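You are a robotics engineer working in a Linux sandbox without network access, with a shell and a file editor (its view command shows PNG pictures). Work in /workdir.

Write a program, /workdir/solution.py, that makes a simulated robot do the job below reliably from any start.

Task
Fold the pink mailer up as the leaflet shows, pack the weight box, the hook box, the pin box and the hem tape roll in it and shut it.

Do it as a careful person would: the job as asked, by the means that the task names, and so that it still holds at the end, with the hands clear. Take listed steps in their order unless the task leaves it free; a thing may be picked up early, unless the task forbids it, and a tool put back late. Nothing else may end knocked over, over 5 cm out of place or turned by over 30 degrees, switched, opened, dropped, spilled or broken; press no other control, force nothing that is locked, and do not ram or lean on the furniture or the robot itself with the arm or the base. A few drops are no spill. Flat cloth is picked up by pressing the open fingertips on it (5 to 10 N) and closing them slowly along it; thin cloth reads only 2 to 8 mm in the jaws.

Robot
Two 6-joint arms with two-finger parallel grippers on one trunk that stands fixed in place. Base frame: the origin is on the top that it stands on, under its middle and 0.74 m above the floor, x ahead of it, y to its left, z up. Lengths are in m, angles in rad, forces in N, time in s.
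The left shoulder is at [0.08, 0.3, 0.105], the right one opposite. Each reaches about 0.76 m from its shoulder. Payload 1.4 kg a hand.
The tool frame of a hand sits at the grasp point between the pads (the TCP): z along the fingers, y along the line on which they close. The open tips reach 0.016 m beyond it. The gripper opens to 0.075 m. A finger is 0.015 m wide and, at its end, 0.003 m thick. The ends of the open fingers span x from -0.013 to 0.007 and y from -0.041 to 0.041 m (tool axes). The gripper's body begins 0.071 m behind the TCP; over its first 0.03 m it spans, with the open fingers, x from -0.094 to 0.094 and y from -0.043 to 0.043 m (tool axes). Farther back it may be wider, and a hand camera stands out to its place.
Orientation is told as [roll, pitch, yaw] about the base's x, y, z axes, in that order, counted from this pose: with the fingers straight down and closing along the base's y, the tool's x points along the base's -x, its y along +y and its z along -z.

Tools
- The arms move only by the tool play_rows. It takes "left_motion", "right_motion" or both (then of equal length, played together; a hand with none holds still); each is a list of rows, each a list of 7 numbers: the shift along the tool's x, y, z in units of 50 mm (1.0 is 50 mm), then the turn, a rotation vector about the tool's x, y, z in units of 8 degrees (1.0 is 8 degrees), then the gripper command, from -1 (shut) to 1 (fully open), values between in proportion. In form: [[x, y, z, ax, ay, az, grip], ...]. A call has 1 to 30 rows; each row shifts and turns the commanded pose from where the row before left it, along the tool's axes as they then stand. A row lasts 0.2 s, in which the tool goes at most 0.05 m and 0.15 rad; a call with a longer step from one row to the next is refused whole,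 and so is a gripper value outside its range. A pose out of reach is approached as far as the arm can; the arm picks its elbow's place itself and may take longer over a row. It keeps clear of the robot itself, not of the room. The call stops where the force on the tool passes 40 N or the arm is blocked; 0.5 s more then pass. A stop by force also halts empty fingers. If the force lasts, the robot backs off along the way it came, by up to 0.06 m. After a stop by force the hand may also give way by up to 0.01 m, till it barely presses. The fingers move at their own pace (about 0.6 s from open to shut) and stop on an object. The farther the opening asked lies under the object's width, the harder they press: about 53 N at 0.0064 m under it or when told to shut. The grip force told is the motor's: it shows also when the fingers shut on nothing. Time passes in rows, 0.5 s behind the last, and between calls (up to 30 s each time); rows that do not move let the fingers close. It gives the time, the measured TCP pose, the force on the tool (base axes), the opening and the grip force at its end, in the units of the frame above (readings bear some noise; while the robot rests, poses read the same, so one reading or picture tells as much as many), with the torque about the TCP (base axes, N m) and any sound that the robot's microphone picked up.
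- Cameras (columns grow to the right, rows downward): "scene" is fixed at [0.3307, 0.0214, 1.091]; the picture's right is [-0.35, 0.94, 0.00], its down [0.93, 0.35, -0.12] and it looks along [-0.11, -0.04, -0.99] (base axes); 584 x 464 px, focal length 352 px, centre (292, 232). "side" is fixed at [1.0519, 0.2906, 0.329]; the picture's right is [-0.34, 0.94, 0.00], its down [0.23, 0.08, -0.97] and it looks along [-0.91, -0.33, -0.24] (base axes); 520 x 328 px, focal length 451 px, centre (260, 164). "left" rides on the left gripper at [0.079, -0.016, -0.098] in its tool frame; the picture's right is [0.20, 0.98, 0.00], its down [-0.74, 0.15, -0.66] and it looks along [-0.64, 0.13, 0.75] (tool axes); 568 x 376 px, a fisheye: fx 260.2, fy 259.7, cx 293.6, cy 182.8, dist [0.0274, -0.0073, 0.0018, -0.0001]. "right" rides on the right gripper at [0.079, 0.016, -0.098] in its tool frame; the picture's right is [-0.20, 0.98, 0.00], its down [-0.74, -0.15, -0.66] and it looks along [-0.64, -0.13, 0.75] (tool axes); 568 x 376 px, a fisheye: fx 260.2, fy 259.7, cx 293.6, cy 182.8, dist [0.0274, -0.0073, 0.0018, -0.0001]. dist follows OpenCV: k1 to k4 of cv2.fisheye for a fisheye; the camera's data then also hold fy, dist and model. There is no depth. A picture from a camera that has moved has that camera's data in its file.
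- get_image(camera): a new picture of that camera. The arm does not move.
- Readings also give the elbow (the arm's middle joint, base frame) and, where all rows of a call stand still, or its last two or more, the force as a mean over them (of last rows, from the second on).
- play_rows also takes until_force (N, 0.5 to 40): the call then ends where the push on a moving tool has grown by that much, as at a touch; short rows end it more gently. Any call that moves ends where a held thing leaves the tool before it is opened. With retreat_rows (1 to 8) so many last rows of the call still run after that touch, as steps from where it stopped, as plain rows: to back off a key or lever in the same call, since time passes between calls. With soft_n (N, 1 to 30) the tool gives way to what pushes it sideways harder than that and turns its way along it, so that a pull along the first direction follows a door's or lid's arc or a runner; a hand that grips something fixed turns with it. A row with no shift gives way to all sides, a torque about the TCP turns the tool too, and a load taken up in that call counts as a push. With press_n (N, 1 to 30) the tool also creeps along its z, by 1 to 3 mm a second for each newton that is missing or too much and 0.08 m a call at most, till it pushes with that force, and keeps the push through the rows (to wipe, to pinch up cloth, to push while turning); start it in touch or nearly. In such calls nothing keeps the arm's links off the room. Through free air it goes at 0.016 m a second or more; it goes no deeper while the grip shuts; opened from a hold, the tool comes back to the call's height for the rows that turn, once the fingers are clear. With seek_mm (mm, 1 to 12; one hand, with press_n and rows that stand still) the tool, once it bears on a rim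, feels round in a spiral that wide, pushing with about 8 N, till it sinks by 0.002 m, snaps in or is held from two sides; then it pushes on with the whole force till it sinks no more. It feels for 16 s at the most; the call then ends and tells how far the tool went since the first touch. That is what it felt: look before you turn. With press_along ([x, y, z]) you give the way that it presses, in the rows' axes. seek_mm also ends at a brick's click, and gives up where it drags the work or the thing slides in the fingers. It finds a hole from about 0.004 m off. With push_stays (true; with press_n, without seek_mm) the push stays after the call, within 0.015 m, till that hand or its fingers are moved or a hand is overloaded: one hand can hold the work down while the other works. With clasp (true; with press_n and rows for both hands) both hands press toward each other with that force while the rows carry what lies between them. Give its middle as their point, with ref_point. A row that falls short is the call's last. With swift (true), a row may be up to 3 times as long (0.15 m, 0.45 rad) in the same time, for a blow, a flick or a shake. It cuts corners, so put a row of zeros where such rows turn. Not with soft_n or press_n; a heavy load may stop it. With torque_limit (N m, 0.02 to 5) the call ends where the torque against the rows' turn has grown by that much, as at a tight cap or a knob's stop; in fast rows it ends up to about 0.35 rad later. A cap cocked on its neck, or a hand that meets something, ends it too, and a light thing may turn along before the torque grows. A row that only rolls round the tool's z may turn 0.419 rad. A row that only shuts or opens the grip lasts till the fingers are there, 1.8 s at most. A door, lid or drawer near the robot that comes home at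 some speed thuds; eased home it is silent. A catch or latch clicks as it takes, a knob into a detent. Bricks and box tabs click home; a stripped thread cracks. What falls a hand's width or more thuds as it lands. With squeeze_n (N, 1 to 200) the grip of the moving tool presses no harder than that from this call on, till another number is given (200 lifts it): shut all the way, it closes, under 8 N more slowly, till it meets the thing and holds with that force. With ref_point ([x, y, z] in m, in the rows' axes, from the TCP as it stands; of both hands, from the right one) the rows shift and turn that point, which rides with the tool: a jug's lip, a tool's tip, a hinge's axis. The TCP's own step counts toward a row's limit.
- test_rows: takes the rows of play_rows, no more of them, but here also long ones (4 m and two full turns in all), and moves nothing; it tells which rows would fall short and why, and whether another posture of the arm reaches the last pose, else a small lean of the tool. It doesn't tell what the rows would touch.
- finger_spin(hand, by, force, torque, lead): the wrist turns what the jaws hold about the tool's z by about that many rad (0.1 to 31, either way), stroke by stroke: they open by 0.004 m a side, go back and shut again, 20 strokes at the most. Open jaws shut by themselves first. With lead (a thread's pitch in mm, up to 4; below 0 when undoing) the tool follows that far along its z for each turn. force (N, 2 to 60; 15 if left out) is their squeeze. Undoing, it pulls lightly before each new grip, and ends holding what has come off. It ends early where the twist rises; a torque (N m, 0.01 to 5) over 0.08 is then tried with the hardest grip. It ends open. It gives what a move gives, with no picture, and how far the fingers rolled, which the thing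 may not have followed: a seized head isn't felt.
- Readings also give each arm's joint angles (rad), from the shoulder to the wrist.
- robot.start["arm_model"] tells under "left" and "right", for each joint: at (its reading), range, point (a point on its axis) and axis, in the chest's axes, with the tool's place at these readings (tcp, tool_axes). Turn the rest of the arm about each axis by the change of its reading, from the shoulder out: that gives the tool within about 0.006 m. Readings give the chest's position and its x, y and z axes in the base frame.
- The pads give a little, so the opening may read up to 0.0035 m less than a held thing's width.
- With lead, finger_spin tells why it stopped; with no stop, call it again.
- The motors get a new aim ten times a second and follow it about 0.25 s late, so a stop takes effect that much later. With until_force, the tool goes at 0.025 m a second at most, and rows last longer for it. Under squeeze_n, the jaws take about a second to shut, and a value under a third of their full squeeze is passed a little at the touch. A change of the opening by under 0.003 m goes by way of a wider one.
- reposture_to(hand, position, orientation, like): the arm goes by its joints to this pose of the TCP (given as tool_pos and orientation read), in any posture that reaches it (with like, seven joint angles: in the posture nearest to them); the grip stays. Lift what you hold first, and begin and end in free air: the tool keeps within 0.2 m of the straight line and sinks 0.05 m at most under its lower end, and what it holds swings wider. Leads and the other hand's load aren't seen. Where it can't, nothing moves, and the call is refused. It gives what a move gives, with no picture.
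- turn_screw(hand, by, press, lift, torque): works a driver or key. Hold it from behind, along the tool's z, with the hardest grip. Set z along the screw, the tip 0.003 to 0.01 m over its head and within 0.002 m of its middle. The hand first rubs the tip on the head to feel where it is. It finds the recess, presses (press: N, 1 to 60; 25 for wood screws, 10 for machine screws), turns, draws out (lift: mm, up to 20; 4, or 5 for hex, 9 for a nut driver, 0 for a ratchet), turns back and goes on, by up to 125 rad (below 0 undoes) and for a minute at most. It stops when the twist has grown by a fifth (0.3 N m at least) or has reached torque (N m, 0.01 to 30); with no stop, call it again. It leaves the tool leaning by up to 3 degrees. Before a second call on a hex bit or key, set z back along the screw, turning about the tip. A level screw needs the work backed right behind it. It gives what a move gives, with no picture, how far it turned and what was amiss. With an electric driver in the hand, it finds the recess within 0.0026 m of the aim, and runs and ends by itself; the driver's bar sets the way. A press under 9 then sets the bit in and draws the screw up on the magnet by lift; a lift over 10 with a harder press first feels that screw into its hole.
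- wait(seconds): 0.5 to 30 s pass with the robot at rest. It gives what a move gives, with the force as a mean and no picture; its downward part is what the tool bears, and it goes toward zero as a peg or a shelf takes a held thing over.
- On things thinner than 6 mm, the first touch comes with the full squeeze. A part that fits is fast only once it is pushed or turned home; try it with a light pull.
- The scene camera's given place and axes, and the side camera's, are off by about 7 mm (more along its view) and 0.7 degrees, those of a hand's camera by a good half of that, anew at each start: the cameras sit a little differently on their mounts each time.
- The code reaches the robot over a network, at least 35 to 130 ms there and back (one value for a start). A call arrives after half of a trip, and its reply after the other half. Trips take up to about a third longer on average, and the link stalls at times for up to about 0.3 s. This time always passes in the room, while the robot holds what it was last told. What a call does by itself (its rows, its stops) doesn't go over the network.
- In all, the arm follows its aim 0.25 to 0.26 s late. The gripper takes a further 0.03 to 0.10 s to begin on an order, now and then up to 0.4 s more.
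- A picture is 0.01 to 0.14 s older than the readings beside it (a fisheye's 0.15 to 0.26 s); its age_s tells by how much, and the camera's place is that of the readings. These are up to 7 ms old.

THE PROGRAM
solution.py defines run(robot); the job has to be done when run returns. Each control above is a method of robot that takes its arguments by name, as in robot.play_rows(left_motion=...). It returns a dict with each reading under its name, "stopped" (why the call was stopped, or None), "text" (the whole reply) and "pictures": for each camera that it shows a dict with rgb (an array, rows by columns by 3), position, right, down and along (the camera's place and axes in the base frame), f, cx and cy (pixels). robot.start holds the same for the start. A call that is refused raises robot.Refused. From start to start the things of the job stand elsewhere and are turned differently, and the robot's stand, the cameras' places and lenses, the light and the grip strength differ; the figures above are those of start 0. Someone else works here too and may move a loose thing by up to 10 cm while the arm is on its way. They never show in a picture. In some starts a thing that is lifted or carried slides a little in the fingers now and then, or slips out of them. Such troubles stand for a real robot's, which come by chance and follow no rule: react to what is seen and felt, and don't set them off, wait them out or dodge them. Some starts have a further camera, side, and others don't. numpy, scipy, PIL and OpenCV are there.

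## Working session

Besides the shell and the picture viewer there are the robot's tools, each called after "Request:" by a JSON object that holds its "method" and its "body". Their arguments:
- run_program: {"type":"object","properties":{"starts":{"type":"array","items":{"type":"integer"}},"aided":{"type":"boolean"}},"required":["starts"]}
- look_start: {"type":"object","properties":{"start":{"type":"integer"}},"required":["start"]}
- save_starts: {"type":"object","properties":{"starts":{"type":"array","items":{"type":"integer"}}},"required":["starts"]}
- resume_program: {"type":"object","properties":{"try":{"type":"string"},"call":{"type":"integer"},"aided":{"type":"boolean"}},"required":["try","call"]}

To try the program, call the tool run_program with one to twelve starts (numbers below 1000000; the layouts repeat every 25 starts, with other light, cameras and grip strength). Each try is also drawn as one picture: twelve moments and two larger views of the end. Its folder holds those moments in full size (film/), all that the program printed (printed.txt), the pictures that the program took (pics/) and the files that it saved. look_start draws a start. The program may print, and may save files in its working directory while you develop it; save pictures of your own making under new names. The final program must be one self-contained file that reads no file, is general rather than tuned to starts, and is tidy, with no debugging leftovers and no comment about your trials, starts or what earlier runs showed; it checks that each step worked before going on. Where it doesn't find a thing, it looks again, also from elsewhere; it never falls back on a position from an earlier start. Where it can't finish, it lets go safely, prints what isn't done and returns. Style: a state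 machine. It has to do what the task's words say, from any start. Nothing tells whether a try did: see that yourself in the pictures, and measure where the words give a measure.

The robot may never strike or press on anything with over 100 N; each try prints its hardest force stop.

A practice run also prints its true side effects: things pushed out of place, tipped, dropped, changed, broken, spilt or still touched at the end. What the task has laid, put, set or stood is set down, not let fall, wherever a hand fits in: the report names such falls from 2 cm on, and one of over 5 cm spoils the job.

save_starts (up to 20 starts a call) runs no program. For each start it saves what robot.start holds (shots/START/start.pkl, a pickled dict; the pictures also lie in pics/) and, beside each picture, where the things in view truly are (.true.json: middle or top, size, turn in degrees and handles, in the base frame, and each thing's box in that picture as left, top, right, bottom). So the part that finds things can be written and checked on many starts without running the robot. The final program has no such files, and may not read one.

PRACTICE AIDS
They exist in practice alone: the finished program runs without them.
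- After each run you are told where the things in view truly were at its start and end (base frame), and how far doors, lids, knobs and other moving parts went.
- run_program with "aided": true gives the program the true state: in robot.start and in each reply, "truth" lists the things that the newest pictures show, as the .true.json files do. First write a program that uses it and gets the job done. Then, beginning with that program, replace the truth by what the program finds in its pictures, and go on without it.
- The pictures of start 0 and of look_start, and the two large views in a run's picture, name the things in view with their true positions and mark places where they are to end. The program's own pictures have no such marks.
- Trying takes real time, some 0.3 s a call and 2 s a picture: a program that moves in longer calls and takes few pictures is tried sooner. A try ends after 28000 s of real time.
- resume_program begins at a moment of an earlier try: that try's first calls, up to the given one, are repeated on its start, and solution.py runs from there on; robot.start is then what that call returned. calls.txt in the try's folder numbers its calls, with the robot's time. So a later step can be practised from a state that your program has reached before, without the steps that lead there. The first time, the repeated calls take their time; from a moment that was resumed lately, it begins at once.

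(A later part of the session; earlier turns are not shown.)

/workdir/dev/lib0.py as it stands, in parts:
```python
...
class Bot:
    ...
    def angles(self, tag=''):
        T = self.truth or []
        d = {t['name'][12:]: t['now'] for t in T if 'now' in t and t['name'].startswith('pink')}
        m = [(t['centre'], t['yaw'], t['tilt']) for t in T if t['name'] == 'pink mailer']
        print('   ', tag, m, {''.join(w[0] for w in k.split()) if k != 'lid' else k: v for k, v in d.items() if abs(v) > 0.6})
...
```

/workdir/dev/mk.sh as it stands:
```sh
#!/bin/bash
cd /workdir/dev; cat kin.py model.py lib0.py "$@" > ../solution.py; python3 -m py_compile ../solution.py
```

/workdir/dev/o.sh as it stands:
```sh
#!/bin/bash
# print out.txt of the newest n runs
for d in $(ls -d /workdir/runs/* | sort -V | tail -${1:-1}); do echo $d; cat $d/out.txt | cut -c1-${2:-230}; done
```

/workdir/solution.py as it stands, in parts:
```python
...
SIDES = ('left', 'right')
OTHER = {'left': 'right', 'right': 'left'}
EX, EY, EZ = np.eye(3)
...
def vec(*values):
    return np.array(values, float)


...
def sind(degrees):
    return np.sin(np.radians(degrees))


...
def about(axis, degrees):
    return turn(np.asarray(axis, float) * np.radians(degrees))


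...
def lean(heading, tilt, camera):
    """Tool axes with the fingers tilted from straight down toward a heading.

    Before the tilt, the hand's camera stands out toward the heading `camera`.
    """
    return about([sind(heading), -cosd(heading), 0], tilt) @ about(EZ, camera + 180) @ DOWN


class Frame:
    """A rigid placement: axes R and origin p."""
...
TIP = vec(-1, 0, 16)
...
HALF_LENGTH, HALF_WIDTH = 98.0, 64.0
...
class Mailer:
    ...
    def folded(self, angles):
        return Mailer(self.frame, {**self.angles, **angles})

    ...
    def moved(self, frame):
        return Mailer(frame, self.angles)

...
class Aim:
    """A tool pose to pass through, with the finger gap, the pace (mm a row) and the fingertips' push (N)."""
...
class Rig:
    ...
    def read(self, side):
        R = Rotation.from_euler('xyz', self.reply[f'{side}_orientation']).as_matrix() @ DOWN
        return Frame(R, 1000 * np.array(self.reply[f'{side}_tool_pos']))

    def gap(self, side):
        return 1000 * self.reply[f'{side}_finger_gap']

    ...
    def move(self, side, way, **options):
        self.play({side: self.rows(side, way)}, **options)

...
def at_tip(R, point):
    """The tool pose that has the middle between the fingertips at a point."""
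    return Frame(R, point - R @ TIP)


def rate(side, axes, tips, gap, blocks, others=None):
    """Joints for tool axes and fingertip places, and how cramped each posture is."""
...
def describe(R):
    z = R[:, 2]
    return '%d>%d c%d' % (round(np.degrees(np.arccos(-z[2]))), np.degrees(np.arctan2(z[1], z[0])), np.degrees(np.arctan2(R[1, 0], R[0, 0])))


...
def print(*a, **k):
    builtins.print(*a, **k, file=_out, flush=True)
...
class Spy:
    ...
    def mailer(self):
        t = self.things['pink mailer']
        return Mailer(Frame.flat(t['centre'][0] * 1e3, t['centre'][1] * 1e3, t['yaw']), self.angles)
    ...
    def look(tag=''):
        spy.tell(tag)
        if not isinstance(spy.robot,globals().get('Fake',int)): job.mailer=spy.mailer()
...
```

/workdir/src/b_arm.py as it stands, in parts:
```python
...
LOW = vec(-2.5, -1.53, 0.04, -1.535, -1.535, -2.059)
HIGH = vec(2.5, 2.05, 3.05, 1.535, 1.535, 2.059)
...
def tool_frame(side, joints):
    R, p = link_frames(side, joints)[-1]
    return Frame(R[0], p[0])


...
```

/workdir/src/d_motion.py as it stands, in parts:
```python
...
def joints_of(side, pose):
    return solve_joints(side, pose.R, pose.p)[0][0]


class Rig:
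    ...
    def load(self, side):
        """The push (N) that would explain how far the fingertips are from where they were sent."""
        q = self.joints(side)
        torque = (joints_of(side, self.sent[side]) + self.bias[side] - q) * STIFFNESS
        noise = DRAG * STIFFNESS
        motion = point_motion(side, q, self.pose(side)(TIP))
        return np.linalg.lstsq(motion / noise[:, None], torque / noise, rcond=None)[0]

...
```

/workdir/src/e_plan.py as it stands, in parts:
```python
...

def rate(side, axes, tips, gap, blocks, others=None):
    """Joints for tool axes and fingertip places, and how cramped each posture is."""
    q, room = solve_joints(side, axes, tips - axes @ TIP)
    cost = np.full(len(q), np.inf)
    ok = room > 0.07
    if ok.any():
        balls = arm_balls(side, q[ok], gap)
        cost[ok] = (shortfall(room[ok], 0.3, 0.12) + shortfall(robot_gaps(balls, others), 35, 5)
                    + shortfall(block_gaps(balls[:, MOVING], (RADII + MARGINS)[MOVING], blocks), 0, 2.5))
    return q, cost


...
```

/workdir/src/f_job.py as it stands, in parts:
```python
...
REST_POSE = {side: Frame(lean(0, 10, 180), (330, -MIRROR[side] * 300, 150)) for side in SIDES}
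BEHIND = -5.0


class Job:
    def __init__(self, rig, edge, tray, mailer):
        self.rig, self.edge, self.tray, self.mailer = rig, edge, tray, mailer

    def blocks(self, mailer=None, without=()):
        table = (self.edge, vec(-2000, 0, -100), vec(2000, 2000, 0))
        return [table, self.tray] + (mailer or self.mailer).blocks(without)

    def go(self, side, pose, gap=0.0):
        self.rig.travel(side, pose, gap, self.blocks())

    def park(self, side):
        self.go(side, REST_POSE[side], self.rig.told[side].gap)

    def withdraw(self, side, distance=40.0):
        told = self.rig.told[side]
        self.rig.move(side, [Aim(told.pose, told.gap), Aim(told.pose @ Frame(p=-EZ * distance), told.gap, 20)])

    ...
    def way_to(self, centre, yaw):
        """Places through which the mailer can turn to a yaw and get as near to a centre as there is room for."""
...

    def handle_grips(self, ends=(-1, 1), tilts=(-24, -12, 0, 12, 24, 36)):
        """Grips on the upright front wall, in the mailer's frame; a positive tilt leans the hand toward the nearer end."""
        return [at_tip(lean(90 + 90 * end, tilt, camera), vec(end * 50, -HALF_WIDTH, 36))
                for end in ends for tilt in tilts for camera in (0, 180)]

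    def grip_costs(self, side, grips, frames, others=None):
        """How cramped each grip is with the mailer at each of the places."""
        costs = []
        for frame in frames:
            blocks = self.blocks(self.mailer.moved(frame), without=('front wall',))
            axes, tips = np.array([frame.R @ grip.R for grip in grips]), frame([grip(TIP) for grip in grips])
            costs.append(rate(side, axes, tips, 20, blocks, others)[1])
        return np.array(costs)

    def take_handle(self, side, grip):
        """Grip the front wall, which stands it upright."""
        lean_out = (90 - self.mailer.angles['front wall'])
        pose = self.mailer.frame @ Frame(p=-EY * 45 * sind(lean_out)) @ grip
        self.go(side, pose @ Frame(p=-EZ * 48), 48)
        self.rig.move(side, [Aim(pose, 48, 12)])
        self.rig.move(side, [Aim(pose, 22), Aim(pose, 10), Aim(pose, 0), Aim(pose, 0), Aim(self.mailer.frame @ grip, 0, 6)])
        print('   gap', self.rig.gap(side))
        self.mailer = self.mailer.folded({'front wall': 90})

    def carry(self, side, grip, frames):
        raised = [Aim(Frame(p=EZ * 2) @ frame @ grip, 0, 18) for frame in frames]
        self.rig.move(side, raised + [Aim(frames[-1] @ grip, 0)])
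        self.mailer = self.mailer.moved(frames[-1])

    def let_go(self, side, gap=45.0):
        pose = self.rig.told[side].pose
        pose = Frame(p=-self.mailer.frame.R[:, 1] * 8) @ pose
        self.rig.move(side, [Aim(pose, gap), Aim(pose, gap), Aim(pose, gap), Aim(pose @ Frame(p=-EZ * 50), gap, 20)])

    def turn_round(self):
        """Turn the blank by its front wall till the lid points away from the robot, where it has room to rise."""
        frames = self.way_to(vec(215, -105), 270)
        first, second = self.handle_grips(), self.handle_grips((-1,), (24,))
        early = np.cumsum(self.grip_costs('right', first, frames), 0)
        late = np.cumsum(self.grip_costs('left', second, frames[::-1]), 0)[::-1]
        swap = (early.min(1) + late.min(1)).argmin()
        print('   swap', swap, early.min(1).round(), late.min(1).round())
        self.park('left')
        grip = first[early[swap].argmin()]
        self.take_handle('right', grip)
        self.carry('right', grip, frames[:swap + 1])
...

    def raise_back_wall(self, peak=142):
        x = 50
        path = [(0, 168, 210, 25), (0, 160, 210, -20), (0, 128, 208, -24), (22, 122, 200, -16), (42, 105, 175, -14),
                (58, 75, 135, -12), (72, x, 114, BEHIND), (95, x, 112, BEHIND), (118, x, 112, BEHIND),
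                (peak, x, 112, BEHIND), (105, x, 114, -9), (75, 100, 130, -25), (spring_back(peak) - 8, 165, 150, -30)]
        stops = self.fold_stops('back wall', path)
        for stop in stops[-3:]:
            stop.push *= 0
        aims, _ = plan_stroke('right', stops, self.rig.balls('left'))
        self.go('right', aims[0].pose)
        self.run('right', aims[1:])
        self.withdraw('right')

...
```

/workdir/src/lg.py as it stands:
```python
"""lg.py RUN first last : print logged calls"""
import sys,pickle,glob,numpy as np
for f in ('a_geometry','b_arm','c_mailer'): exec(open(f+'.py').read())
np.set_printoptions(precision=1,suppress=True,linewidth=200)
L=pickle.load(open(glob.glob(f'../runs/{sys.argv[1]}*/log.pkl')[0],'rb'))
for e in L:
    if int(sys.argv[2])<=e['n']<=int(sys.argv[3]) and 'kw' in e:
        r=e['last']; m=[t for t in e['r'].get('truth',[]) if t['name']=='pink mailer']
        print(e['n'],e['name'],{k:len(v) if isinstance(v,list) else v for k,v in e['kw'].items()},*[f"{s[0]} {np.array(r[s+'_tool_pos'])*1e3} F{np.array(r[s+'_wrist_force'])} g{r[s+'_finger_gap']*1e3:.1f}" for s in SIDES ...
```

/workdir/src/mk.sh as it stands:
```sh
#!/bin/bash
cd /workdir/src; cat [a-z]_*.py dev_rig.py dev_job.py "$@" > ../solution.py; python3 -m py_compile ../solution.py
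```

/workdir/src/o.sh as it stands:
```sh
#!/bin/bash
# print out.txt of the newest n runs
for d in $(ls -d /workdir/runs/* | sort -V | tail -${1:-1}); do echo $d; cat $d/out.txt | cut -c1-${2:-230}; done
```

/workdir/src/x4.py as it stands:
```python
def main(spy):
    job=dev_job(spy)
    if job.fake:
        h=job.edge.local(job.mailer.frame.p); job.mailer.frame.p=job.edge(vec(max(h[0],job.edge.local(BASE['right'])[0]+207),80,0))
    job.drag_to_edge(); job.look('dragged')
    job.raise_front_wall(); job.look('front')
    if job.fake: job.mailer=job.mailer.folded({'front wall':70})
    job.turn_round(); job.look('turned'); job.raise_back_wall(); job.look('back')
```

```bash
cd /workdir/src; python3 - <<'EOF'
s=open('f_job.py').read()
a=s.index("    def handle_grips(");b=s.index("    def raise_back_wall(")
new='''    def grip_costs(self, side, grips, frames, others=None):
        """How cramped each grip on the front wall is with the mailer at each of the places."""
        costs = []
        for frame in frames:
            blocks = self.blocks(self.mailer.moved(frame), without=('front wall',))
            axes, tips = np.array([frame.R @ grip.R for grip in grips]), frame([grip(TIP) for grip in grips])
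            costs.append(rate(side, axes, tips, 20, blocks, others)[1])
        return np.array(costs)

    def take_handle(self, side, grip):
        """Grip the front wall and bring it to the grip's slope."""
        angle = handle_angle(grip)
        pose = self.mailer.frame @ Frame(p=-EY * 36 * sind(angle - self.mailer.angles['front wall'])) @ grip
        self.go(side, pose @ Frame(p=-EZ * 48), 48)
        self.rig.move(side, [Aim(pose, 48, 12)])
        self.rig.move(side, [Aim(pose, 22), Aim(pose, 10), Aim(pose, 0), Aim(pose, 0), Aim(self.mailer.frame @ grip, 0, 6)])
        print('   gap', self.rig.gap(side))
        self.mailer = self.mailer.folded({'front wall': angle})

    def carry(self, side, grip, frames):
        raised = [Aim(Frame(p=EZ * 2) @ frame @ grip, 0, 18) for frame in frames]
        self.rig.move(side, raised + [Aim(frames[-1] @ grip, 0)])
        self.mailer = self.mailer.moved(frames[-1])

    def let_go(self, side, gap=45.0):
        pose = self.rig.told[side].pose
        pose = Frame(p=-self.mailer.frame.R[:, 1] * 8) @ pose
        self.rig.move(side, [Aim(pose, gap), Aim(pose, gap), Aim(pose, gap), Aim(pose @ Frame(p=-EZ * 50), gap, 20)])

    def legs(self, frames, last_side, last_grip):
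        """Hands, grips and stretches of the way, with few changes of grip, that end in a given grip."""
        grips = HANDLE_GRIPS + [last_grip]
        holds = [(side, grip) for side in SIDES for grip in grips]
        costs = np.hstack([self.grip_costs(side, grips, frames) for side in SIDES])
        last = (SIDES.index(last_side) + 1) * len(grips) - 1
        ahead = np.where(np.arange(len(holds)) == last, 0.0, REGRIP + costs[-1, last]) + costs[-1]
        choices = [np.full(len(holds), last)]
        for cost in costs[-2::-1]:
            best = (ahead + cost).argmin()
            change = REGRIP + ahead[best] + cost[best] < ahead
            choices.insert(0, np.where(change, best, np.arange(len(holds))))
            ahead = cost + np.where(change, REGRIP + ahead[best] + cost[best], ahead)
        hold, legs = None, []
        for k, choice in enumerate(choices):
            now = ahead.argmin() if hold is None else choice[hold]
            if now != hold:
                legs.append((*holds[now], [frames[k]]))
            legs[-1][2].extend(frames[k + 1:k + 2])
            hold = now
        print('   legs', round(ahead.min()), [(s, describe(g.R), int(g(TIP)[0]), len(f)) for s, g, f in legs])
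        return legs

    def turn_round(self):
        """Turn the blank by its front wall till the lid points away from the robot, where it has room to rise."""
        legs = self.legs(self.way_to(vec(215, -105), 270), 'left', handle_grip(-50, 24, 0, 90))
        for number, (side, grip, frames) in enumerate(legs):
            self.park(OTHER[side])
            self.take_handle(side, grip)
            self.carry(side, grip, frames)
            self.look('carried')
            if number + 1 < len(legs):
                self.let_go(side)
                self.look('let go')

'''
s=s[:a]+new+s[b:]
s=s.replace('''BEHIND = -5.0
''','''BEHIND = -5.0
REGRIP = 60.0


def handle_grip(x, tilt, camera, angle):
    """A grip on the front wall at a slope, in the mailer's frame; a positive tilt leans the hand toward the nearer end."""
    hinge = Frame(about(EX, 90 - angle), (0, -HALF_WIDTH, 0))
    return hinge @ at_tip(lean(180 if x > 0 else 0, tilt, camera), vec(x, 0, 36))


def handle_angle(grip):
    return np.degrees(np.arctan2(abs(grip.R[1, 1]), grip.R[2, 1] * np.sign(grip.R[1, 1])))


HANDLE_GRIPS = [handle_grip(x, tilt, camera, angle) for x in (-50, 50) for tilt in (-30, -15, 0, 15, 30)
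                for camera in (0, 180) for angle in (75, 90, 105)]
''')
open('f_job.py','w').write(s)
EOF
cat > t.py <<'EOF'
exec(open('/workdir/solution.py').read())
import sys; _out=sys.stdout
for a in (75,90,105):
  for c in (0,180):
    g=handle_grip(50,15,c,a); print(a,c,handle_angle(g),g(TIP),g.R[:,2])
EOF
./mk.sh x4.py; python3 t.py; python3 fake.py 0 4 11 8 | cut -c1-250
```

```text
75 0 75.0 [ 50.  -73.3  34.8] [-0.3  0.2 -0.9]
75 180 75.0 [ 50.  -73.3  34.8] [-0.3  0.2 -0.9]
90 0 90.0 [ 50. -64.  36.] [-0.3  0.  -1. ]
90 180 90.0 [ 50. -64.  36.] [-0.3  0.  -1. ]
105 0 105.00000000000001 [ 50.  -54.7  34.8] [-0.3 -0.2 -0.9]
105 180 105.00000000000001 [ 50.  -54.7  34.8] [-0.3 -0.2 -0.9]
  [0 t=0] dragged [92, -106, 2] 45.0 tilt 0 
   stroke right 4 [0, 0, 0, 0, 0, 0, 0, 0, 0, 0] ['48>108 c-149', '48>108 c-149', '48>108 c-149', '48>108 c-149', '48>108 c-149', '48>108 c-149', '48>108 c-149', '48>108 c-149', '48>108 c-149', '48>90 c-154']
   press left 0 24>-120 c46
   stroke right 4 [0, 0, 0, 0, 0, 0, 0, 0, 0, 0] ['48>108 c-149', '48>108 c-149', '48>108 c-149', '48>108 c-149', '48>108 c-149', '48>108 c-149', '48>108 c-149', '48>108 c-149', '48>108 c-149', '48>90 c-154']
  [4 t=13] 0 err [-0.4  3.7 -2.9] load [-0.  0. -0.] |0.0| [92, -106, 2] 45.0 tilt 0 
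  [5 t=14] 1 err [0.9 2.1 1.3] load [-0.  0. -0.] |0.0| [92, -106, 2] 45.0 tilt 0 
  [6 t=15] 2 err [ 2.2  6.6 10.8] load [-0.  0. -0.] |1.7| [92, -106, 2] 45.0 tilt 0 
  [7 t=17] 3 err [-4.4 17.1 11.9] load [-0.  0. -0.] |3.0| [92, -106, 2] 45.0 tilt 0 
  [8 t=18] 4 err [-5.7 18.3  8.9] load [-0.  0. -0.] |4.2| [92, -106, 2] 45.0 tilt 0 
  [9 t=19] 5 err [-8.3 16.2  3.2] load [-0.  0.  0.] |5.2| [92, -106, 2] 45.0 tilt 0 
  [10 t=20] 6 err [-9.9  8.4 -6.2] load [-0. -0.  0.] |6.3| [92, -106, 2] 45.0 tilt 0 
  [11 t=22] 7 err [-0.2 -2.3 -0.9] load [-0. -0.  0.] |0.0| [92, -106, 2] 45.0 tilt 0 
  [12 t=23] 8 err [-0.2  0.   0.6] load [-0. -0.  0.] |0.0| [92, -106, 2] 45.0 tilt 0 
  [14 t=26] front [92, -106, 2] 45.0 tilt 0 
   way 1 [(205, -135, 0), (215, -125, 0), (215, -115, 0), (215, -105, 0), (215, -105, 0), (215, -105, 0), (215, -105, 0), (215, -105, 0), (215, -105, 0), (215, -105, 0), (215, -105, 0), (215, -105, 0), (215, -105, 0), (215, -105, 0), (215, -105, 0), Traceback (most recent call last):
  File "/workdir/src/fake.py", line 36, in <module>
    f=Fake(load_start(a)); t=time.time(); main(Spy(f)); print('robot time',round(f.r['t']),'cpu',round(time.time()-t,1))
                                          ~~~~^^^^^^^^
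  File "<string>", line 892, in main
  File "<string>", line 798, in turn_round
  File "<string>", line 793, in legs
OverflowError: cannot convert float infinity to integer
```

```bash
cd /workdir/src; sed -i 's/handle_grip(-50, 24, 0, 90)/handle_grip(-50, 24, 180, 90)/' f_job.py; ./mk.sh x4.py; python3 fake.py 0 4 11 8 | grep -v ' err ' | cut -c1-200
```

```text
  [0 t=0] dragged [92, -106, 2] 45.0 tilt 0 
   stroke right 4 [0, 0, 0, 0, 0, 0, 0, 0, 0, 0] ['48>108 c-149', '48>108 c-149', '48>108 c-149', '48>108 c-149', '48>108 c-149', '48>108 c-149', '48>108 c-149', '48>108 c-149', '48>108 c-149', '48>90
   press left 0 24>-120 c46
   stroke right 4 [0, 0, 0, 0, 0, 0, 0, 0, 0, 0] ['48>108 c-149', '48>108 c-149', '48>108 c-149', '48>108 c-149', '48>108 c-149', '48>108 c-149', '48>108 c-149', '48>108 c-149', '48>108 c-149', '48>90
  [14 t=26] front [92, -106, 2] 45.0 tilt 0 
   way 1 [(205, -135, 0), (215, -125, 0), (215, -115, 0), (215, -105, 0), (215, -105, 0), (215, -105, 0), (215, -105, 0), (215, -105, 0), (215, -105, 0), (215, -105, 0), (215, -105, 0), (215, -105, 0)
   legs 120 [('left', '33>-155 c-8', -50, 10), ('left', '21>135 c3', -50, 4), ('left', '24>0 c180', -50, 5)]
   gap 0.0
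  [19 t=41] carried [92, -106, 2] 45.0 tilt 0 
  [20 t=42] let go [92, -106, 2] 45.0 tilt 0 
   gap 0.0
  [25 t=52] carried [92, -106, 2] 45.0 tilt 0 
  [26 t=54] let go [92, -106, 2] 45.0 tilt 0 
   gap 0.0
  [32 t=70] carried [92, -106, 2] 45.0 tilt 0 
  [32 t=70] turned [92, -106, 2] 45.0 tilt 0 
   stroke right 56 [0, 0, 2, 6, 5, 6, 5, 2, 1, 0, 0, 0, 0] ['48>72 c-176', '48>72 c-176', '48>72 c-176', '24>59 c-145', '24>29 c-117', '24>29 c-93', '24>29 c-93', '48>108 c-149', '48>108 c-149', '48>1
  [46 t=94] back [92, -106, 2] 45.0 tilt 0 
robot time 94 cpu 6.7
  [0 t=0] dragged [233, 35, 2] 45.0 tilt 0 
   stroke right 5 [1, 0, 0, 0, 0, 0, 0, 0, 0, 0] ['48>108 c-149', '48>108 c-149', '48>108 c-149', '48>108 c-149', '48>108 c-149', '48>108 c-149', '48>108 c-149', '48>108 c-149', '48>108 c-149', '48>10
   press left 0 12>0 c-143
   stroke right 5 [1, 0, 0, 0, 0, 0, 0, 0, 0, 0] ['48>108 c-149', '48>108 c-149', '48>108 c-149', '48>108 c-149', '48>108 c-149', '48>108 c-149', '48>108 c-149', '48>108 c-149', '48>108 c-149', '48>10
   FAKE: robot gap 149, table gap 7
  [14 t=23] front [233, 35, 2] 45.0 tilt 0 
   way 4 [(285, -45, 1), (275, -55, 0), (265, -65, 0), (255, -75, 0), (245, -85, 0), (235, -95, 0), (225, -105, 0), (215, -105, 0), (215, -105, 0), (215, -105, 0), (215, -105, 0), (215, -105, 0), (215
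   legs 61 [('left', '30>180 c0', -50, 12), ('left', '24>0 c180', -50, 6)]Traceback (most recent call last):
  File "/workdir/src/fake.py", line 36, in <module>
    f=Fake(load_start(a)); t=time.time(); main(Spy(f)); print('robot time',round(f.r['t']),'cpu',round(time.time()-t,1))
                                          ~~~~^^^^^^^^
  File "<string>", line 892, in main
  File "<string>", line 801, in turn_round
  File "<string>", line 757, in take_handle
  File "<string>", line 651, in go
  File "<string>", line 538, in travel
  File "<string>", line 525, in travel_rows
Trouble: a pose is out of the left arm's reach
```

```bash
cd /workdir/src; python3 - <<'EOF'
s=open('e_plan.py').read()
s=s.replace('''def rate(side''','''def backed(side, pose, distance):
    """The pose drawn back along the fingers, leaning as far as the joints' limits make it."""
    tip = pose(TIP - EZ * distance)
    for _ in range(12):
        pose = tool_frame(side, np.clip(joints_of(side, at_tip(pose.R, tip)), LOW + 0.05, HIGH - 0.05))
    return pose


def rate(side''')
open('e_plan.py','w').write(s)
s=open('f_job.py').read()
s=s.replace("Aim(told.pose @ Frame(p=-EZ * distance), told.gap, 20)","Aim(backed(side, told.pose, distance), told.gap, 20)")
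s=s.replace("self.go(side, pose @ Frame(p=-EZ * 48), 48)","self.go(side, backed(side, pose, 48), 48)")
s=s.replace("Aim(pose @ Frame(p=-EZ * 50), gap, 20)","Aim(backed(side, pose, 50), gap, 20)")
open('f_job.py','w').write(s)
EOF
./mk.sh x4.py; python3 fake.py 0 4 11 8 | grep -v -e ' err ' -e gap\ 0 -e carried -e 'let go' | cut -c1-150
```

```text
  [0 t=0] dragged [92, -106, 2] 45.0 tilt 0 
   stroke right 4 [0, 0, 0, 0, 0, 0, 0, 0, 0, 0] ['48>108 c-149', '48>108 c-149', '48>108 c-149', '48>108 c-149', '48>108 c-149', '48>108 c-149', '48>
   press left 0 24>-120 c46
   stroke right 4 [0, 0, 0, 0, 0, 0, 0, 0, 0, 0] ['48>108 c-149', '48>108 c-149', '48>108 c-149', '48>108 c-149', '48>108 c-149', '48>108 c-149', '48>
  [14 t=26] front [92, -106, 2] 45.0 tilt 0 
   way 1 [(205, -135, 0), (215, -125, 0), (215, -115, 0), (215, -105, 0), (215, -105, 0), (215, -105, 0), (215, -105, 0), (215, -105, 0), (215, -105, 
   legs 120 [('left', '33>-155 c-8', -50, 10), ('left', '21>135 c3', -50, 4), ('left', '24>0 c180', -50, 5)]
  [32 t=70] turned [92, -106, 2] 45.0 tilt 0 
   stroke right 56 [0, 0, 2, 6, 5, 6, 5, 2, 1, 0, 0, 0, 0] ['48>72 c-176', '48>72 c-176', '48>72 c-176', '24>59 c-145', '24>29 c-117', '24>29 c-93', '
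  [46 t=94] back [92, -106, 2] 45.0 tilt 0 
robot time 94 cpu 5.8
  [0 t=0] dragged [233, 35, 2] 45.0 tilt 0 
   stroke right 5 [1, 0, 0, 0, 0, 0, 0, 0, 0, 0] ['48>108 c-149', '48>108 c-149', '48>108 c-149', '48>108 c-149', '48>108 c-149', '48>108 c-149', '48>
   press left 0 12>0 c-143
   stroke right 5 [1, 0, 0, 0, 0, 0, 0, 0, 0, 0] ['48>108 c-149', '48>108 c-149', '48>108 c-149', '48>108 c-149', '48>108 c-149', '48>108 c-149', '48>
   FAKE: robot gap 149, table gap 7
  [14 t=23] front [233, 35, 2] 45.0 tilt 0 
   way 4 [(285, -45, 1), (275, -55, 0), (265, -65, 0), (255, -75, 0), (245, -85, 0), (235, -95, 0), (225, -105, 0), (215, -105, 0), (215, -105, 0), (2
   legs 61 [('left', '30>180 c0', -50, 12), ('left', '24>0 c180', -50, 6)]
   FAKE: out of reach left [-1.14, 0.45, 1.22, 1.54, -0.2, -0.28]
   FAKE: out of reach left [-1.13, 0.46, 1.21, 1.54, -0.17, -0.16]
   FAKE: out of reach left [-1.11, 0.46, 1.21, 1.54, -0.14, -0.04]
  [28 t=62] turned [233, 35, 2] 45.0 tilt 0 
   stroke right 56 [0, 0, 2, 6, 5, 6, 5, 2, 1, 0, 0, 0, 0] ['48>72 c-176', '48>72 c-176', '48>72 c-176', '24>59 c-145', '24>29 c-117', '24>29 c-93', '
  [42 t=86] back [233, 35, 2] 45.0 tilt 0 
robot time 86 cpu 4.9
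  [0 t=0] dragged [140, 90, 2] 90.0 tilt 0 
   stroke right 17 [0, 0, 3, 3, 3, 1, 0, 1, 0, 0] ['60>119 c161', '60>119 c161', '60>119 c-174', '60>119 c-174', '60>119 c-174', '60>119 c-174', '60>1
   press left 1 24>-59 c69
   stroke right 17 [0, 0, 3, 3, 3, 1, 0, 1, 0, 0] ['60>119 c161', '60>119 c161', '60>119 c-174', '60>119 c-174', '60>119 c-174', '60>119 c-174', '60>1
   FAKE: robot gap 62, table gap -15
   FAKE: robot gap 62, table gap -64
   FAKE: robot gap 62, table gap -56
   FAKE: robot gap 62, table gap -42
   FAKE: robot gap 62, table gap -3
   FAKE: robot gap 50, table gap 6
   FAKE: robot gap 42, table gap -15
   FAKE: robot gap 49, table gap -12
  [14 t=26] front [140, 90, 2] 90.0 tilt 0 
   way 13 [(235, 35, 1), (225, 5, 1), (225, -15, 1), (225, -35, 0), (225, -45, 0), (225, -55, 0), (225, -65, 0), (215, -75, 0), (215, -85, 0), (215, -
   legs 60 [('left', '21>135 c3', -50, 10), ('left', '24>0 c180', -50, 5)]
  [26 t=58] turned [140, 90, 2] 90.0 tilt 0 
   stroke right 56 [0, 0, 2, 6, 5, 6, 5, 2, 1, 0, 0, 0, 0] ['48>72 c-176', '48>72 c-176', '48>72 c-176', '24>59 c-145', '24>29 c-117', '24>29 c-93', '
  [40 t=82] back [140, 90, 2] 90.0 tilt 0 
robot time 82 cpu 4.8
  [0 t=0] dragged [127, -141, 2] 45.0 tilt 0 
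   stroke right 5 [0, 0, 0, 0, 1, 0, 0, 0, 0, 0] ['24>119 c-144', '36>112 c-146', '48>108 c-149', '48>108 c-149', '48>108 c-149', '48>108 c-149', '48>
   press left 0 12>0 c-143
   stroke right 6 [0, 0, 0, 0, 1, 0, 0, 1, 0, 0] ['24>119 c-144', '36>112 c-146', '48>108 c-149', '48>108 c-149', '48>108 c-149', '48>108 c-149', '48>
   FAKE: robot gap 61, table gap 5
  [14 t=23] front [127, -141, 2] 45.0 tilt 0 
   way 7 [(225, -165, 0), (215, -155, 0), (215, -145, 0), (215, -135, 0), (215, -125, 0), (215, -115, 0), (215, -115, 0), (215, -115, 0), (205, -115, 
   legs 79 [('right', '0>0 c180', 50, 12), ('left', '24>0 c180', -50, 6)]
   FAKE: robot gap 12, table gap 121
   FAKE: robot gap 16, table gap 180
  [28 t=70] turned [127, -141, 2] 45.0 tilt 0 
   stroke right 55 [0, 0, 2, 6, 5, 6, 6, 1, 0, 0, 0, 0, 0] ['48>72 c-176', '48>72 c-176', '48>72 c-176', '24>59 c-145', '24>29 c-117', '24>29 c-93', '
  [42 t=94] back [127, -141, 2] 45.0 tilt 0 
robot time 94 cpu 5.6
```

Request:
{"method": "run_program", "body": {"starts": [0,11], "aided": true}}

```text
start 0: the program ran to its end; ended at 127 s after 55 calls; force stops 0; side effects: hem mailer front is still touched; picture: runs/029_start0/film.png
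truly, at the start (base frame, m): pink mailer middle [0.092, -0.106, 0.002], turned 45.0 degrees; weight box middle [0.339, 0.238, 0.014], turned -42.0 degrees; pink mailer inside top [0.089, -0.103, 0.003], turned 45.0 degrees; hook box middle [0.41, 0.164, 0.015], turned -49.0 degrees; pin box middle [0.395, 0.292, 0.014], turned -44.0 degrees; hem tape roll middle [0.466, 0.219, 0.015], turned -46.0 degrees; notions order tray middle [0.402, 0.228, 0.005], turned -46.0 degrees; bobbin cover middle [0.481, 0.403, 0.018], turned 45.0 degrees; thread guide post middle [0.431, 0.445, 0.027], turned 45.0 degrees; bobbin case middle [0.544, 0.332, 0.007], turned 45.0 degrees; pin rack middle [0.484, 0.442, 0.009], turned 45.0 degrees; spool felt middle [0.528, 0.45, 0.015], turned 45.0 degrees; spool pin middle [0.481, 0.495, 0.051], turned 45.0 degrees; wound bobbin middle [0.594, 0.382, 0.006], turned 45.0 degrees; hem guide middle [0.629, 0.31, 0.008], turned 45.0 degrees; pink mailer right front ear middle [0.247, -0.086, 0.002], turned to -0.0 degrees (shut 90.0, open 0.0)
truly, at the end (base frame, m): pink mailer middle [0.214, -0.104, 0.002], turned -89.0 degrees; weight box middle [0.339, 0.238, 0.014], turned -42.0 degrees; pink mailer inside top [0.218, -0.103, 0.003], turned -89.0 degrees; hook box middle [0.41, 0.164, 0.015], turned -49.0 degrees; pin box middle [0.395, 0.292, 0.014], turned -44.0 degrees; hem tape roll middle [0.466, 0.219, 0.015], turned -46.0 degrees; pink mailer front wall middle [0.151, -0.105, 0.034], turned to 90.7 degrees (shut 90.0, open 0.0); pink mailer left front ear middle [0.148, 0.018, 0.033], turned to -0.0 degrees (shut 90.0, open 0.0); pink mailer left outer wall middle [0.211, 0.027, 0.002], turned to 0.5 degrees (shut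 90.0, open 0.0); pink mailer right back ear middle [0.313, -0.225, 0.002], turned to 0.5 degrees (shut 90.0, open 0.0); pink mailer left wall top middle [0.21, 0.063, 0.002], turned to -0.0 degrees (shut 90.0, open 0.0); pink mailer right lid wing middle [0.404, -0.202, 0.033], turned to 46.8 degrees (shut 90.0, open 0.0); pink mailer right inner wall middle [0.22, -0.306, 0.002], turned to 0.0 degrees (shut 90.0, open 0.0); pink mailer right wall top middle [0.219, -0.27, 0.002], turned to 0.0 degrees (shut 90.0, open 0.0); pink mailer left inner wall middle [0.209, 0.099, 0.003], turned to 0.0 degrees (shut 90.0, open 0.0); pink mailer right front ear middle [0.132, -0.219, 0.033], turned to -49.8 degrees (shut 90.0, open 0.0)
truly, parts that move: pink mailer right front ear turns from 90 (shut) to 0 (open) degrees: -0 at the start, -88.3 to -0 on the way, -49.8 at the end; pink mailer front wall turns from 90 (shut) to 0 (open) degrees: 0 at the start, 0 to 133.4 on the way, 90.7 at the end; pink mailer back wall turns from 90 (shut) to 0 (open) degrees: -0 at the start, -0.8 to 9.5 on the way, -0.1 at the end; pink mailer right outer wall turns from 90 (shut) to 0 (open) degrees: 0 at the start, 0 to 0.3 on the way, 0.1 at the end; pink mailer right back ear turns from 90 (shut) to 0 (open) degrees: 0 at the start, 0 to 0.5 on the way, 0.5 at the end; pink mailer right wall top turns from 90 (shut) to 0 (open) degrees: 0 at the start, 0 to 0 on the way, 0 at the end; pink mailer left outer wall turns from 90 (shut) to 0 (open) degrees: 0 at the start, 0 to 1.1 on the way, 0.5 at the end; pink mailer left front ear turns from 90 (shut) to 0 (open) degrees: -0 at the start, -0 to -0 on the way, -0 at the end

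start 11: the program ran to its end; ended at 118 s after 55 calls; force stops 0; side effects: hem mailer front is still touched; hem mailer right front ear is still touched; picture: runs/029_start11/film.png
truly, at the start (base frame, m): pink mailer middle [0.14, 0.09, 0.002], turned 90.0 degrees; weight box middle [0.162, 0.475, 0.014], turned 96.0 degrees; pink mailer inside top [0.136, 0.09, 0.003], turned 90.0 degrees; hook box middle [0.159, 0.577, 0.015], turned 89.0 degrees; pin box middle [0.084, 0.473, 0.014], turned 94.0 degrees; hem tape roll middle [0.08, 0.575, 0.015], turned 92.0 degrees; pink mailer right front ear middle [0.235, 0.214, 0.002], turned to -0.0 degrees (shut 90.0, open 0.0); pink mailer right inner wall middle [0.14, 0.292, 0.002], turned to 0.0 degrees (shut 90.0, open 0.0); pink mailer right wall top middle [0.14, 0.257, 0.002], turned to 0.0 degrees (shut 90.0, open 0.0); pink mailer front wall middle [0.236, 0.09, 0.002], turned to 0.0 degrees (shut 90.0, open 0.0); pink mailer right outer wall middle [0.14, 0.221, 0.002], turned to 0.0 degrees (shut 90.0, open 0.0); pink mailer left front ear middle [0.235, -0.034, 0.002], turned to -0.0 degrees (shut 90.0, open 0.0); pink mailer left inner wall middle [0.14, -0.112, 0.002], turned to 0.0 degrees (shut 90.0, open 0.0); pink mailer left wall top middle [0.14, -0.077, 0.002], turned to 0.0 degrees (shut 90.0, open 0.0); notions order tray middle [0.121, 0.525, 0.005], turned 92.0 degrees; pink mailer right back ear middle [0.045, 0.214, 0.002], turned to 0.0 degrees (shut 90.0, open 0.0)
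truly, at the end (base frame, m): pink mailer middle [0.217, -0.102, 0.002], turned -88.0 degrees; weight box middle [0.162, 0.475, 0.014], turned 96.0 degrees; pink mailer inside top [0.221, -0.102, 0.003], turned -88.0 degrees; hook box middle [0.159, 0.577, 0.015], turned 89.0 degrees; pin box middle [0.084, 0.473, 0.014], turned 94.0 degrees; hem tape roll middle [0.08, 0.575, 0.015], turned 92.0 degrees; pink mailer front wall middle [0.153, -0.105, 0.034], turned to 89.8 degrees (shut 90.0, open 0.0); pink mailer left front ear middle [0.148, 0.019, 0.033], turned to -1.1 degrees (shut 90.0, open 0.0); pink mailer left outer wall middle [0.212, 0.029, 0.002], turned to 0.1 degrees (shut 90.0, open 0.0); pink mailer right back ear middle [0.317, -0.222, 0.002], turned to 0.2 degrees (shut 90.0, open 0.0); pink mailer left wall top middle [0.211, 0.065, 0.002], turned to 0.0 degrees (shut 90.0, open 0.0); pink mailer right inner wall middle [0.224, -0.304, 0.002], turned to -0.0 degrees (shut 90.0, open 0.0); pink mailer right wall top middle [0.223, -0.269, 0.002], turned to -0.0 degrees (shut 90.0, open 0.0); pink mailer right outer wall middle [0.222, -0.233, 0.002], turned to 0.0 degrees (shut 90.0, open 0.0); pink mailer left inner wall middle [0.21, 0.1, 0.002], turned to 0.0 degrees (shut 90.0, open 0.0); pink mailer right lid wing middle [0.413, -0.206, 0.0], turned to 4.6 degrees (shut 90.0, open 0.0)
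truly, parts that move: pink mailer right front ear turns from 90 (shut) to 0 (open) degrees: -0 at the start, -90.6 to -0 on the way, -76.6 at the end; pink mailer right inner wall turns from 90 (shut) to 0 (open) degrees: 0 at the start, 0 to 0 on the way, -0 at the end; pink mailer right wall top turns from 90 (shut) to 0 (open) degrees: 0 at the start, 0 to 0 on the way, -0 at the end; pink mailer front wall turns from 90 (shut) to 0 (open) degrees: 0 at the start, 0 to 136.5 on the way, 89.8 at the end; pink mailer right outer wall turns from 90 (shut) to 0 (open) degrees: 0 at the start, 0 to 0.2 on the way, 0 at the end; pink mailer left front ear turns from 90 (shut) to 0 (open) degrees: -0 at the start, -3.2 to -0 on the way, -1.1 at the end; pink mailer left inner wall turns from 90 (shut) to 0 (open) degrees: 0 at the start, 0 to 0 on the way, 0 at the end; pink mailer left wall top turns from 90 (shut) to 0 (open) degrees: 0 at the start, 0 to 0 on the way, 0 at the end
```

```bash
cd /workdir/src; ./o.sh 2 170 | grep -v -e '^   press' | awk '/turned|legs|gap|carried|let go|runs/ || p {print} /turned/{p=1} /runs/{p=0}'
```

```text
/workdir/runs/029_start0
   legs 120 [('left', '33>-155 c-8', -50, 10), ('left', '21>135 c3', -50, 4), ('left', '24>0 c180', -50, 5)]
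   gap 2.9
  [28 t=65] carried [224, -114, 2] 172.0 tilt 0 fw=102
  [29 t=67] let go [223, -115, 2] 172.0 tilt 0 fw=67
   gap 2.6
  [34 t=77] carried [220, -110, 2] -146.0 tilt 0 fw=74
  [35 t=79] let go [220, -110, 2] -146.0 tilt 0 fw=67
   gap 2.9
  [41 t=101] carried [217, -107, 2] -91.0 tilt 0 fw=89 rfe=-88
  [41 t=101] turned [217, -107, 2] -91.0 tilt 0 fw=89 rfe=-88
   stroke right 55 [0, 0, 0, 5, 5, 6, 5, 2, 1, 1, 0, 0, 0] ['48>72 c166', '48>72 c166', '48>72 c166', '24>59 c-145', '24>29 c-117', '24>29 c-93', '24>29 c-93', '48>108 c-
  [43 t=106] 0 err [ 0.5 -1.   0.3] load [-1.6  0.6 -1. ] |0.0| [217, -107, 2] -91.0 tilt 0 fw=89 rfe=-88
  [44 t=108] 1 err [ 5.1  4.1 -3.9] load [-1.9 -0.7 -1.3] |0.0| [219, -105, 2] -89.0 tilt 0 fw=89 rfe=-83
  [45 t=110] 2 err [15.8 23.1  3.5] load [-2.6 -3.2 -0.2] |0.5| [220, -102, 10] -87.0 tilt 8 fw=97 bw=5 lid=4 rlw=12
  [46 t=112] 3 err [ 4.6 29.8 18.6] load [-1.3 -3.9 -0.7] |1.0| [214, -103, 2] -88.0 tilt 0 fw=91 bw=10 lid=21 rlw=77
  [47 t=114] 4 err [ 0.6 -2.2 -1. ] load [ 0.2 -1.3  2.1] |2.0| [214, -103, 2] -88.0 tilt 0 fw=91 lid=12 rlw=47
  [48 t=115] 5 err [  2.3 -13.3  -5.6] load [ 0.4 -0.7  1.5] |3.4| [214, -103, 2] -88.0 tilt 0 fw=91 lid=12 rlw=47
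  [49 t=118] 6 err [  2.5 -24.2   4. ] load [0.9 0.8 2. ] |4.4| [214, -103, 2] -89.0 tilt 0 fw=91 rfe=-50 rlw=47
  [50 t=119] 7 err [  4.3 -25.   -0.7] load [-0.7 -0.4 -1.3] |5.4| [214, -103, 2] -89.0 tilt 0 fw=91 rfe=-50
  [51 t=121] 8 err [ 10.2 -15.6 -15.5] load [0.5 1.3 1.1] |6.3| [214, -103, 2] -89.0 tilt 0 fw=91 rfe=-50
  [52 t=122] 9 err [ 1.2 -0.5 -0.8] load [0.4 0.6 0.9] |0.0| [214, -103, 2] -89.0 tilt 0 fw=91 lid=12 rlw=47
  [53 t=124] 10 err [-0.1  0.4 -0.8] load [1.3 1.1 1.2] |0.0| [214, -103, 2] -89.0 tilt 0 fw=91 lid=12 rlw=47
  [54 t=126] 11 err [-0.2  1.  -1.2] load [2.4 0.7 1.8] |0.0| [214, -104, 2] -89.0 tilt 0 fw=91 rlw=47
  [55 t=127] back [214, -104, 2] -89.0 tilt 0 fw=91 rfe=-50 rlw=47
/workdir/runs/029_start11
   legs 60 [('left', '21>135 c3', -50, 10), ('left', '24>0 c180', -50, 5)]
   gap 2.2
  [34 t=67] carried [214, -79, 2] -146.0 tilt 0 fw=76
  [35 t=69] let go [213, -76, 2] -145.0 tilt 0 fw=70
   gap 2.5
  [41 t=91] carried [214, -107, 2] -91.0 tilt 0 fw=90 rfe=-90
  [41 t=91] turned [214, -107, 2] -91.0 tilt 0 fw=90 rfe=-90
   stroke right 56 [0, 0, 3, 5, 5, 5, 5, 2, 1, 1, 0, 0, 0] ['48>54 c160', '48>54 c160', '48>54 c160', '36>22 c-170', '36>22 c-140', '36>22 c-114', '24>29 c-93', '48>108 c
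  [43 t=97] 0 err [ 0.5 -1.5 -1.2] load [-1.4  1.1 -1.8] |0.0| [214, -107, 2] -91.0 tilt 0 fw=90 rfe=-91
  [44 t=98] 1 err [ 3.9  1.6 -1.8] load [-2.2  1.1 -1.9] |0.0| [216, -105, 2] -90.0 tilt 0 fw=90 rfe=-88
  [45 t=100] 2 err [14.6 13.5  5. ] load [-2.1 -3.   0.9] |0.5| [216, -104, 13] -89.0 tilt 10 fw=100 rfe=-84 rlw=7
  [46 t=102] 3 err [ 4.4 -0.4 -1. ] load [-0.2 -1.4  1.5] |1.0| [216, -102, 2] -88.0 tilt 0 fw=90 lid=-2 rlw=5
  [47 t=104] 4 err [-0.3 -4.4 -1.3] load [ 0.5 -0.3  1.2] |2.0| [217, -102, 2] -88.0 tilt 0 fw=90 lid=-2 rlw=5
  [48 t=105] 5 err [  4.4 -15.9  -7.2] load [-0.1 -0.7  1.4] |3.4| [217, -102, 2] -88.0 tilt 0 fw=90 rfe=-76 rlw=5
  [49 t=108] 6 err [  3.  -24.3   3.2] load [0.5 0.6 1.6] |4.4| [217, -102, 2] -88.0 tilt 0 fw=90 rfe=-77
  [50 t=109] 7 err [  5.1 -25.   -0.5] load [-1.7 -1.3 -2.6] |5.4| [217, -102, 2] -88.0 tilt 0 fw=90 rfe=-77
  [51 t=111] 8 err [ 10.3 -16.8 -15. ] load [0.2 0.9 0.6] |6.3| [217, -102, 2] -88.0 tilt 0 fw=90 rfe=-77
  [52 t=112] 9 err [ 0.7 -1.  -1.5] load [1.2 0.8 1.6] |0.0| [217, -102, 2] -88.0 tilt 0 fw=90 rfe=-77
  [53 t=114] 10 err [ 0.3 -0.3 -1.3] load [0.9 0.9 1. ] |0.0| [217, -102, 2] -88.0 tilt 0 fw=90 rlw=5
  [54 t=116] 11 err [-0.1 -0.6 -2. ] load [2.  0.3 1.9] |0.0| [217, -102, 2] -88.0 tilt 0 fw=90 rlw=5
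  [55 t=118] back [217, -102, 2] -88.0 tilt 0 fw=90 rlw=5
```

View /workdir/runs/029_start0/film.png

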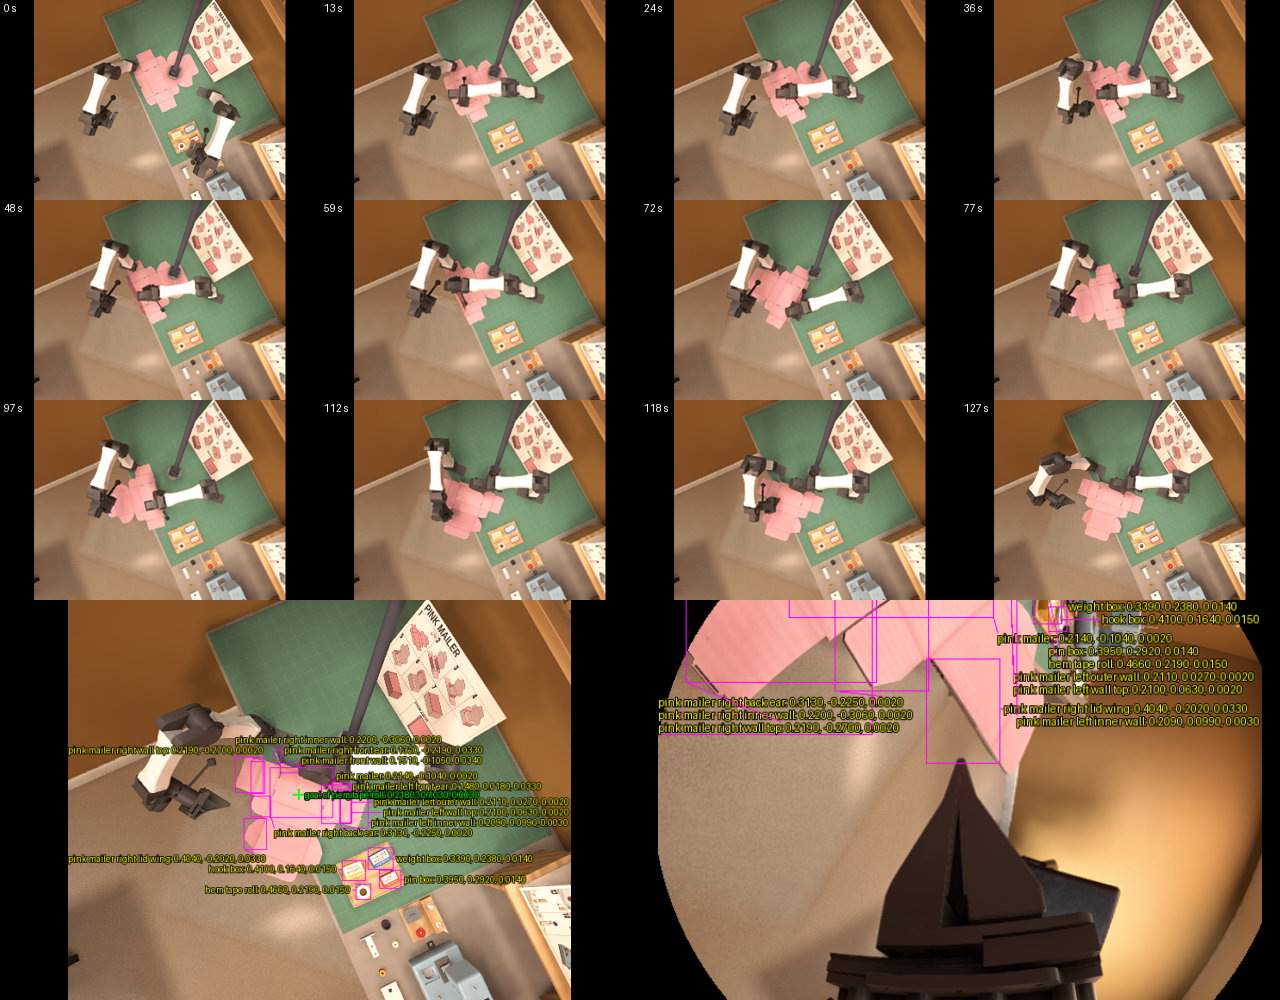

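```bash
cd /workdir/runs; ls 029_start11 029_start11/film; cd ../src; python3 lg.py 029_start11 34 44 | cut -c1-220; python3 - <<'EOF'
import pickle
L=pickle.load(open('/workdir/runs/029_start11/log.pkl','rb'))
for e in L:
    if 30<e['n']<46 and 'angles' in e: print(e['n'],round(e['angles']['right front ear']),'right front ear' in e['fresh'], end=' | ')
EOF
```

```text
029_start11:
calls.txt
film
film.png
log.pkl
out.txt
pics
printed.txt
solution.py

029_start11/film:
00_0s.png
01_11s.png
02_17s.png
03_29s.png
04_42s.png
05_47s.png
06_61s.png
07_67s.png
08_88s.png
09_100s.png
10_108s.png
11_118s.png
34 play_rows {'left_motion': 29} l [203.4   6.7  52.3] F[-0.1  1.4  4.2] g2.2 r [ 328.7 -294.8  149.7] F[0.8 0.1 1. ] g0.0 ([0.214, -0.079, 0.002], -146.0)
35 play_rows {'left_motion': 6} l [184.9  18.6  94.8] F[-0.5  1.7 -1.8] g44.5 r [ 328.7 -294.8  149.6] F[0.8 0.4 0.5] g0.0 ([0.213, -0.076, 0.002], -145.0)
36 play_rows {'right_motion': 1} l [184.9  18.6  94.9] F[ 0.4 -0.2 -0.7] g44.5 r [ 328.5 -295.   149.6] F[0.8 0.6 0.7] g0.0 ([0.213, -0.076, 0.002], -145.0)
37 play_rows {'left_motion': 30} l [387.4  30.4 164.7] F[ 1.7 -1.3  1.1] g47.5 r [ 328.3 -295.2  149.6] F[1.7 0.4 0.4] g0.0 ([0.213, -0.076, 0.002], -145.0)
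38 play_rows {'left_motion': 7} l [232.6  34.8  96.1] F[-0.5  0.4  0.1] g47.5 r [ 328.2 -295.2  149.5] F[ 0.4 -0.7 -0.2] g0.0 ([0.213, -0.076, 0.002], -145.0)
39 play_rows {'left_motion': 5} l [216.8  22.7  51.2] F[0.1 0.4 0.9] g47.5 r [ 328.2 -295.2  149.5] F[ 0.6 -0.3  0.6] g0.0 ([0.213, -0.076, 0.002], -145.0)
40 play_rows {'left_motion': 7} l [222.5  13.1  51.8] F[ 0.1  1.5 -0.5] g2.5 r [ 327.9 -295.3  149.8] F[ 1.1 -0.1  0.8] g0.0 ([0.211, -0.074, 0.002], -144.0)
41 play_rows {'left_motion': 14} l [150.9 -44.7  52.7] F[-0.7  0.9  2.4] g2.5 r [ 327.8 -295.4  149.8] F[0.6 0.6 0.1] g0.0 ([0.214, -0.107, 0.002], -91.0)
42 play_rows {'right_motion': 8} l [151.  -44.7  52.8] F[0.2 2.6 4.1] g2.5 r [ 411.3 -283.8   40.9] F[-0.2  0.5  1. ] g0.0 ([0.214, -0.107, 0.002], -91.0)
43 play_rows {'right_motion': 5} l [151.  -44.7  52.8] F[-0.3  1.2  3.5] g2.5 r [ 411.  -276.7   -4.2] F[-0.5 -0.5  0.2] g0.0 ([0.214, -0.107, 0.002], -91.0)
44 play_rows {'right_motion': 4} l [151.3 -44.6  52.7] F[-0.6  1.6  2.7] g2.5 r [ 411.9 -248.1   -8.8] F[ 2.  -2.4 -0.7] g0.0 ([0.216, -0.105, 0.002], -90.0)
31 -1 True | 32 -1 True | 33 -1 True | 34 -1 True | 35 -1 True | 36 -1 True | 37 -1 False | 38 -1 False | 39 -1 True | 40 -1 False | 41 -90 True | 42 -90 True | 43 -91 True | 44 -88 True | 45 -84 True | 
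```

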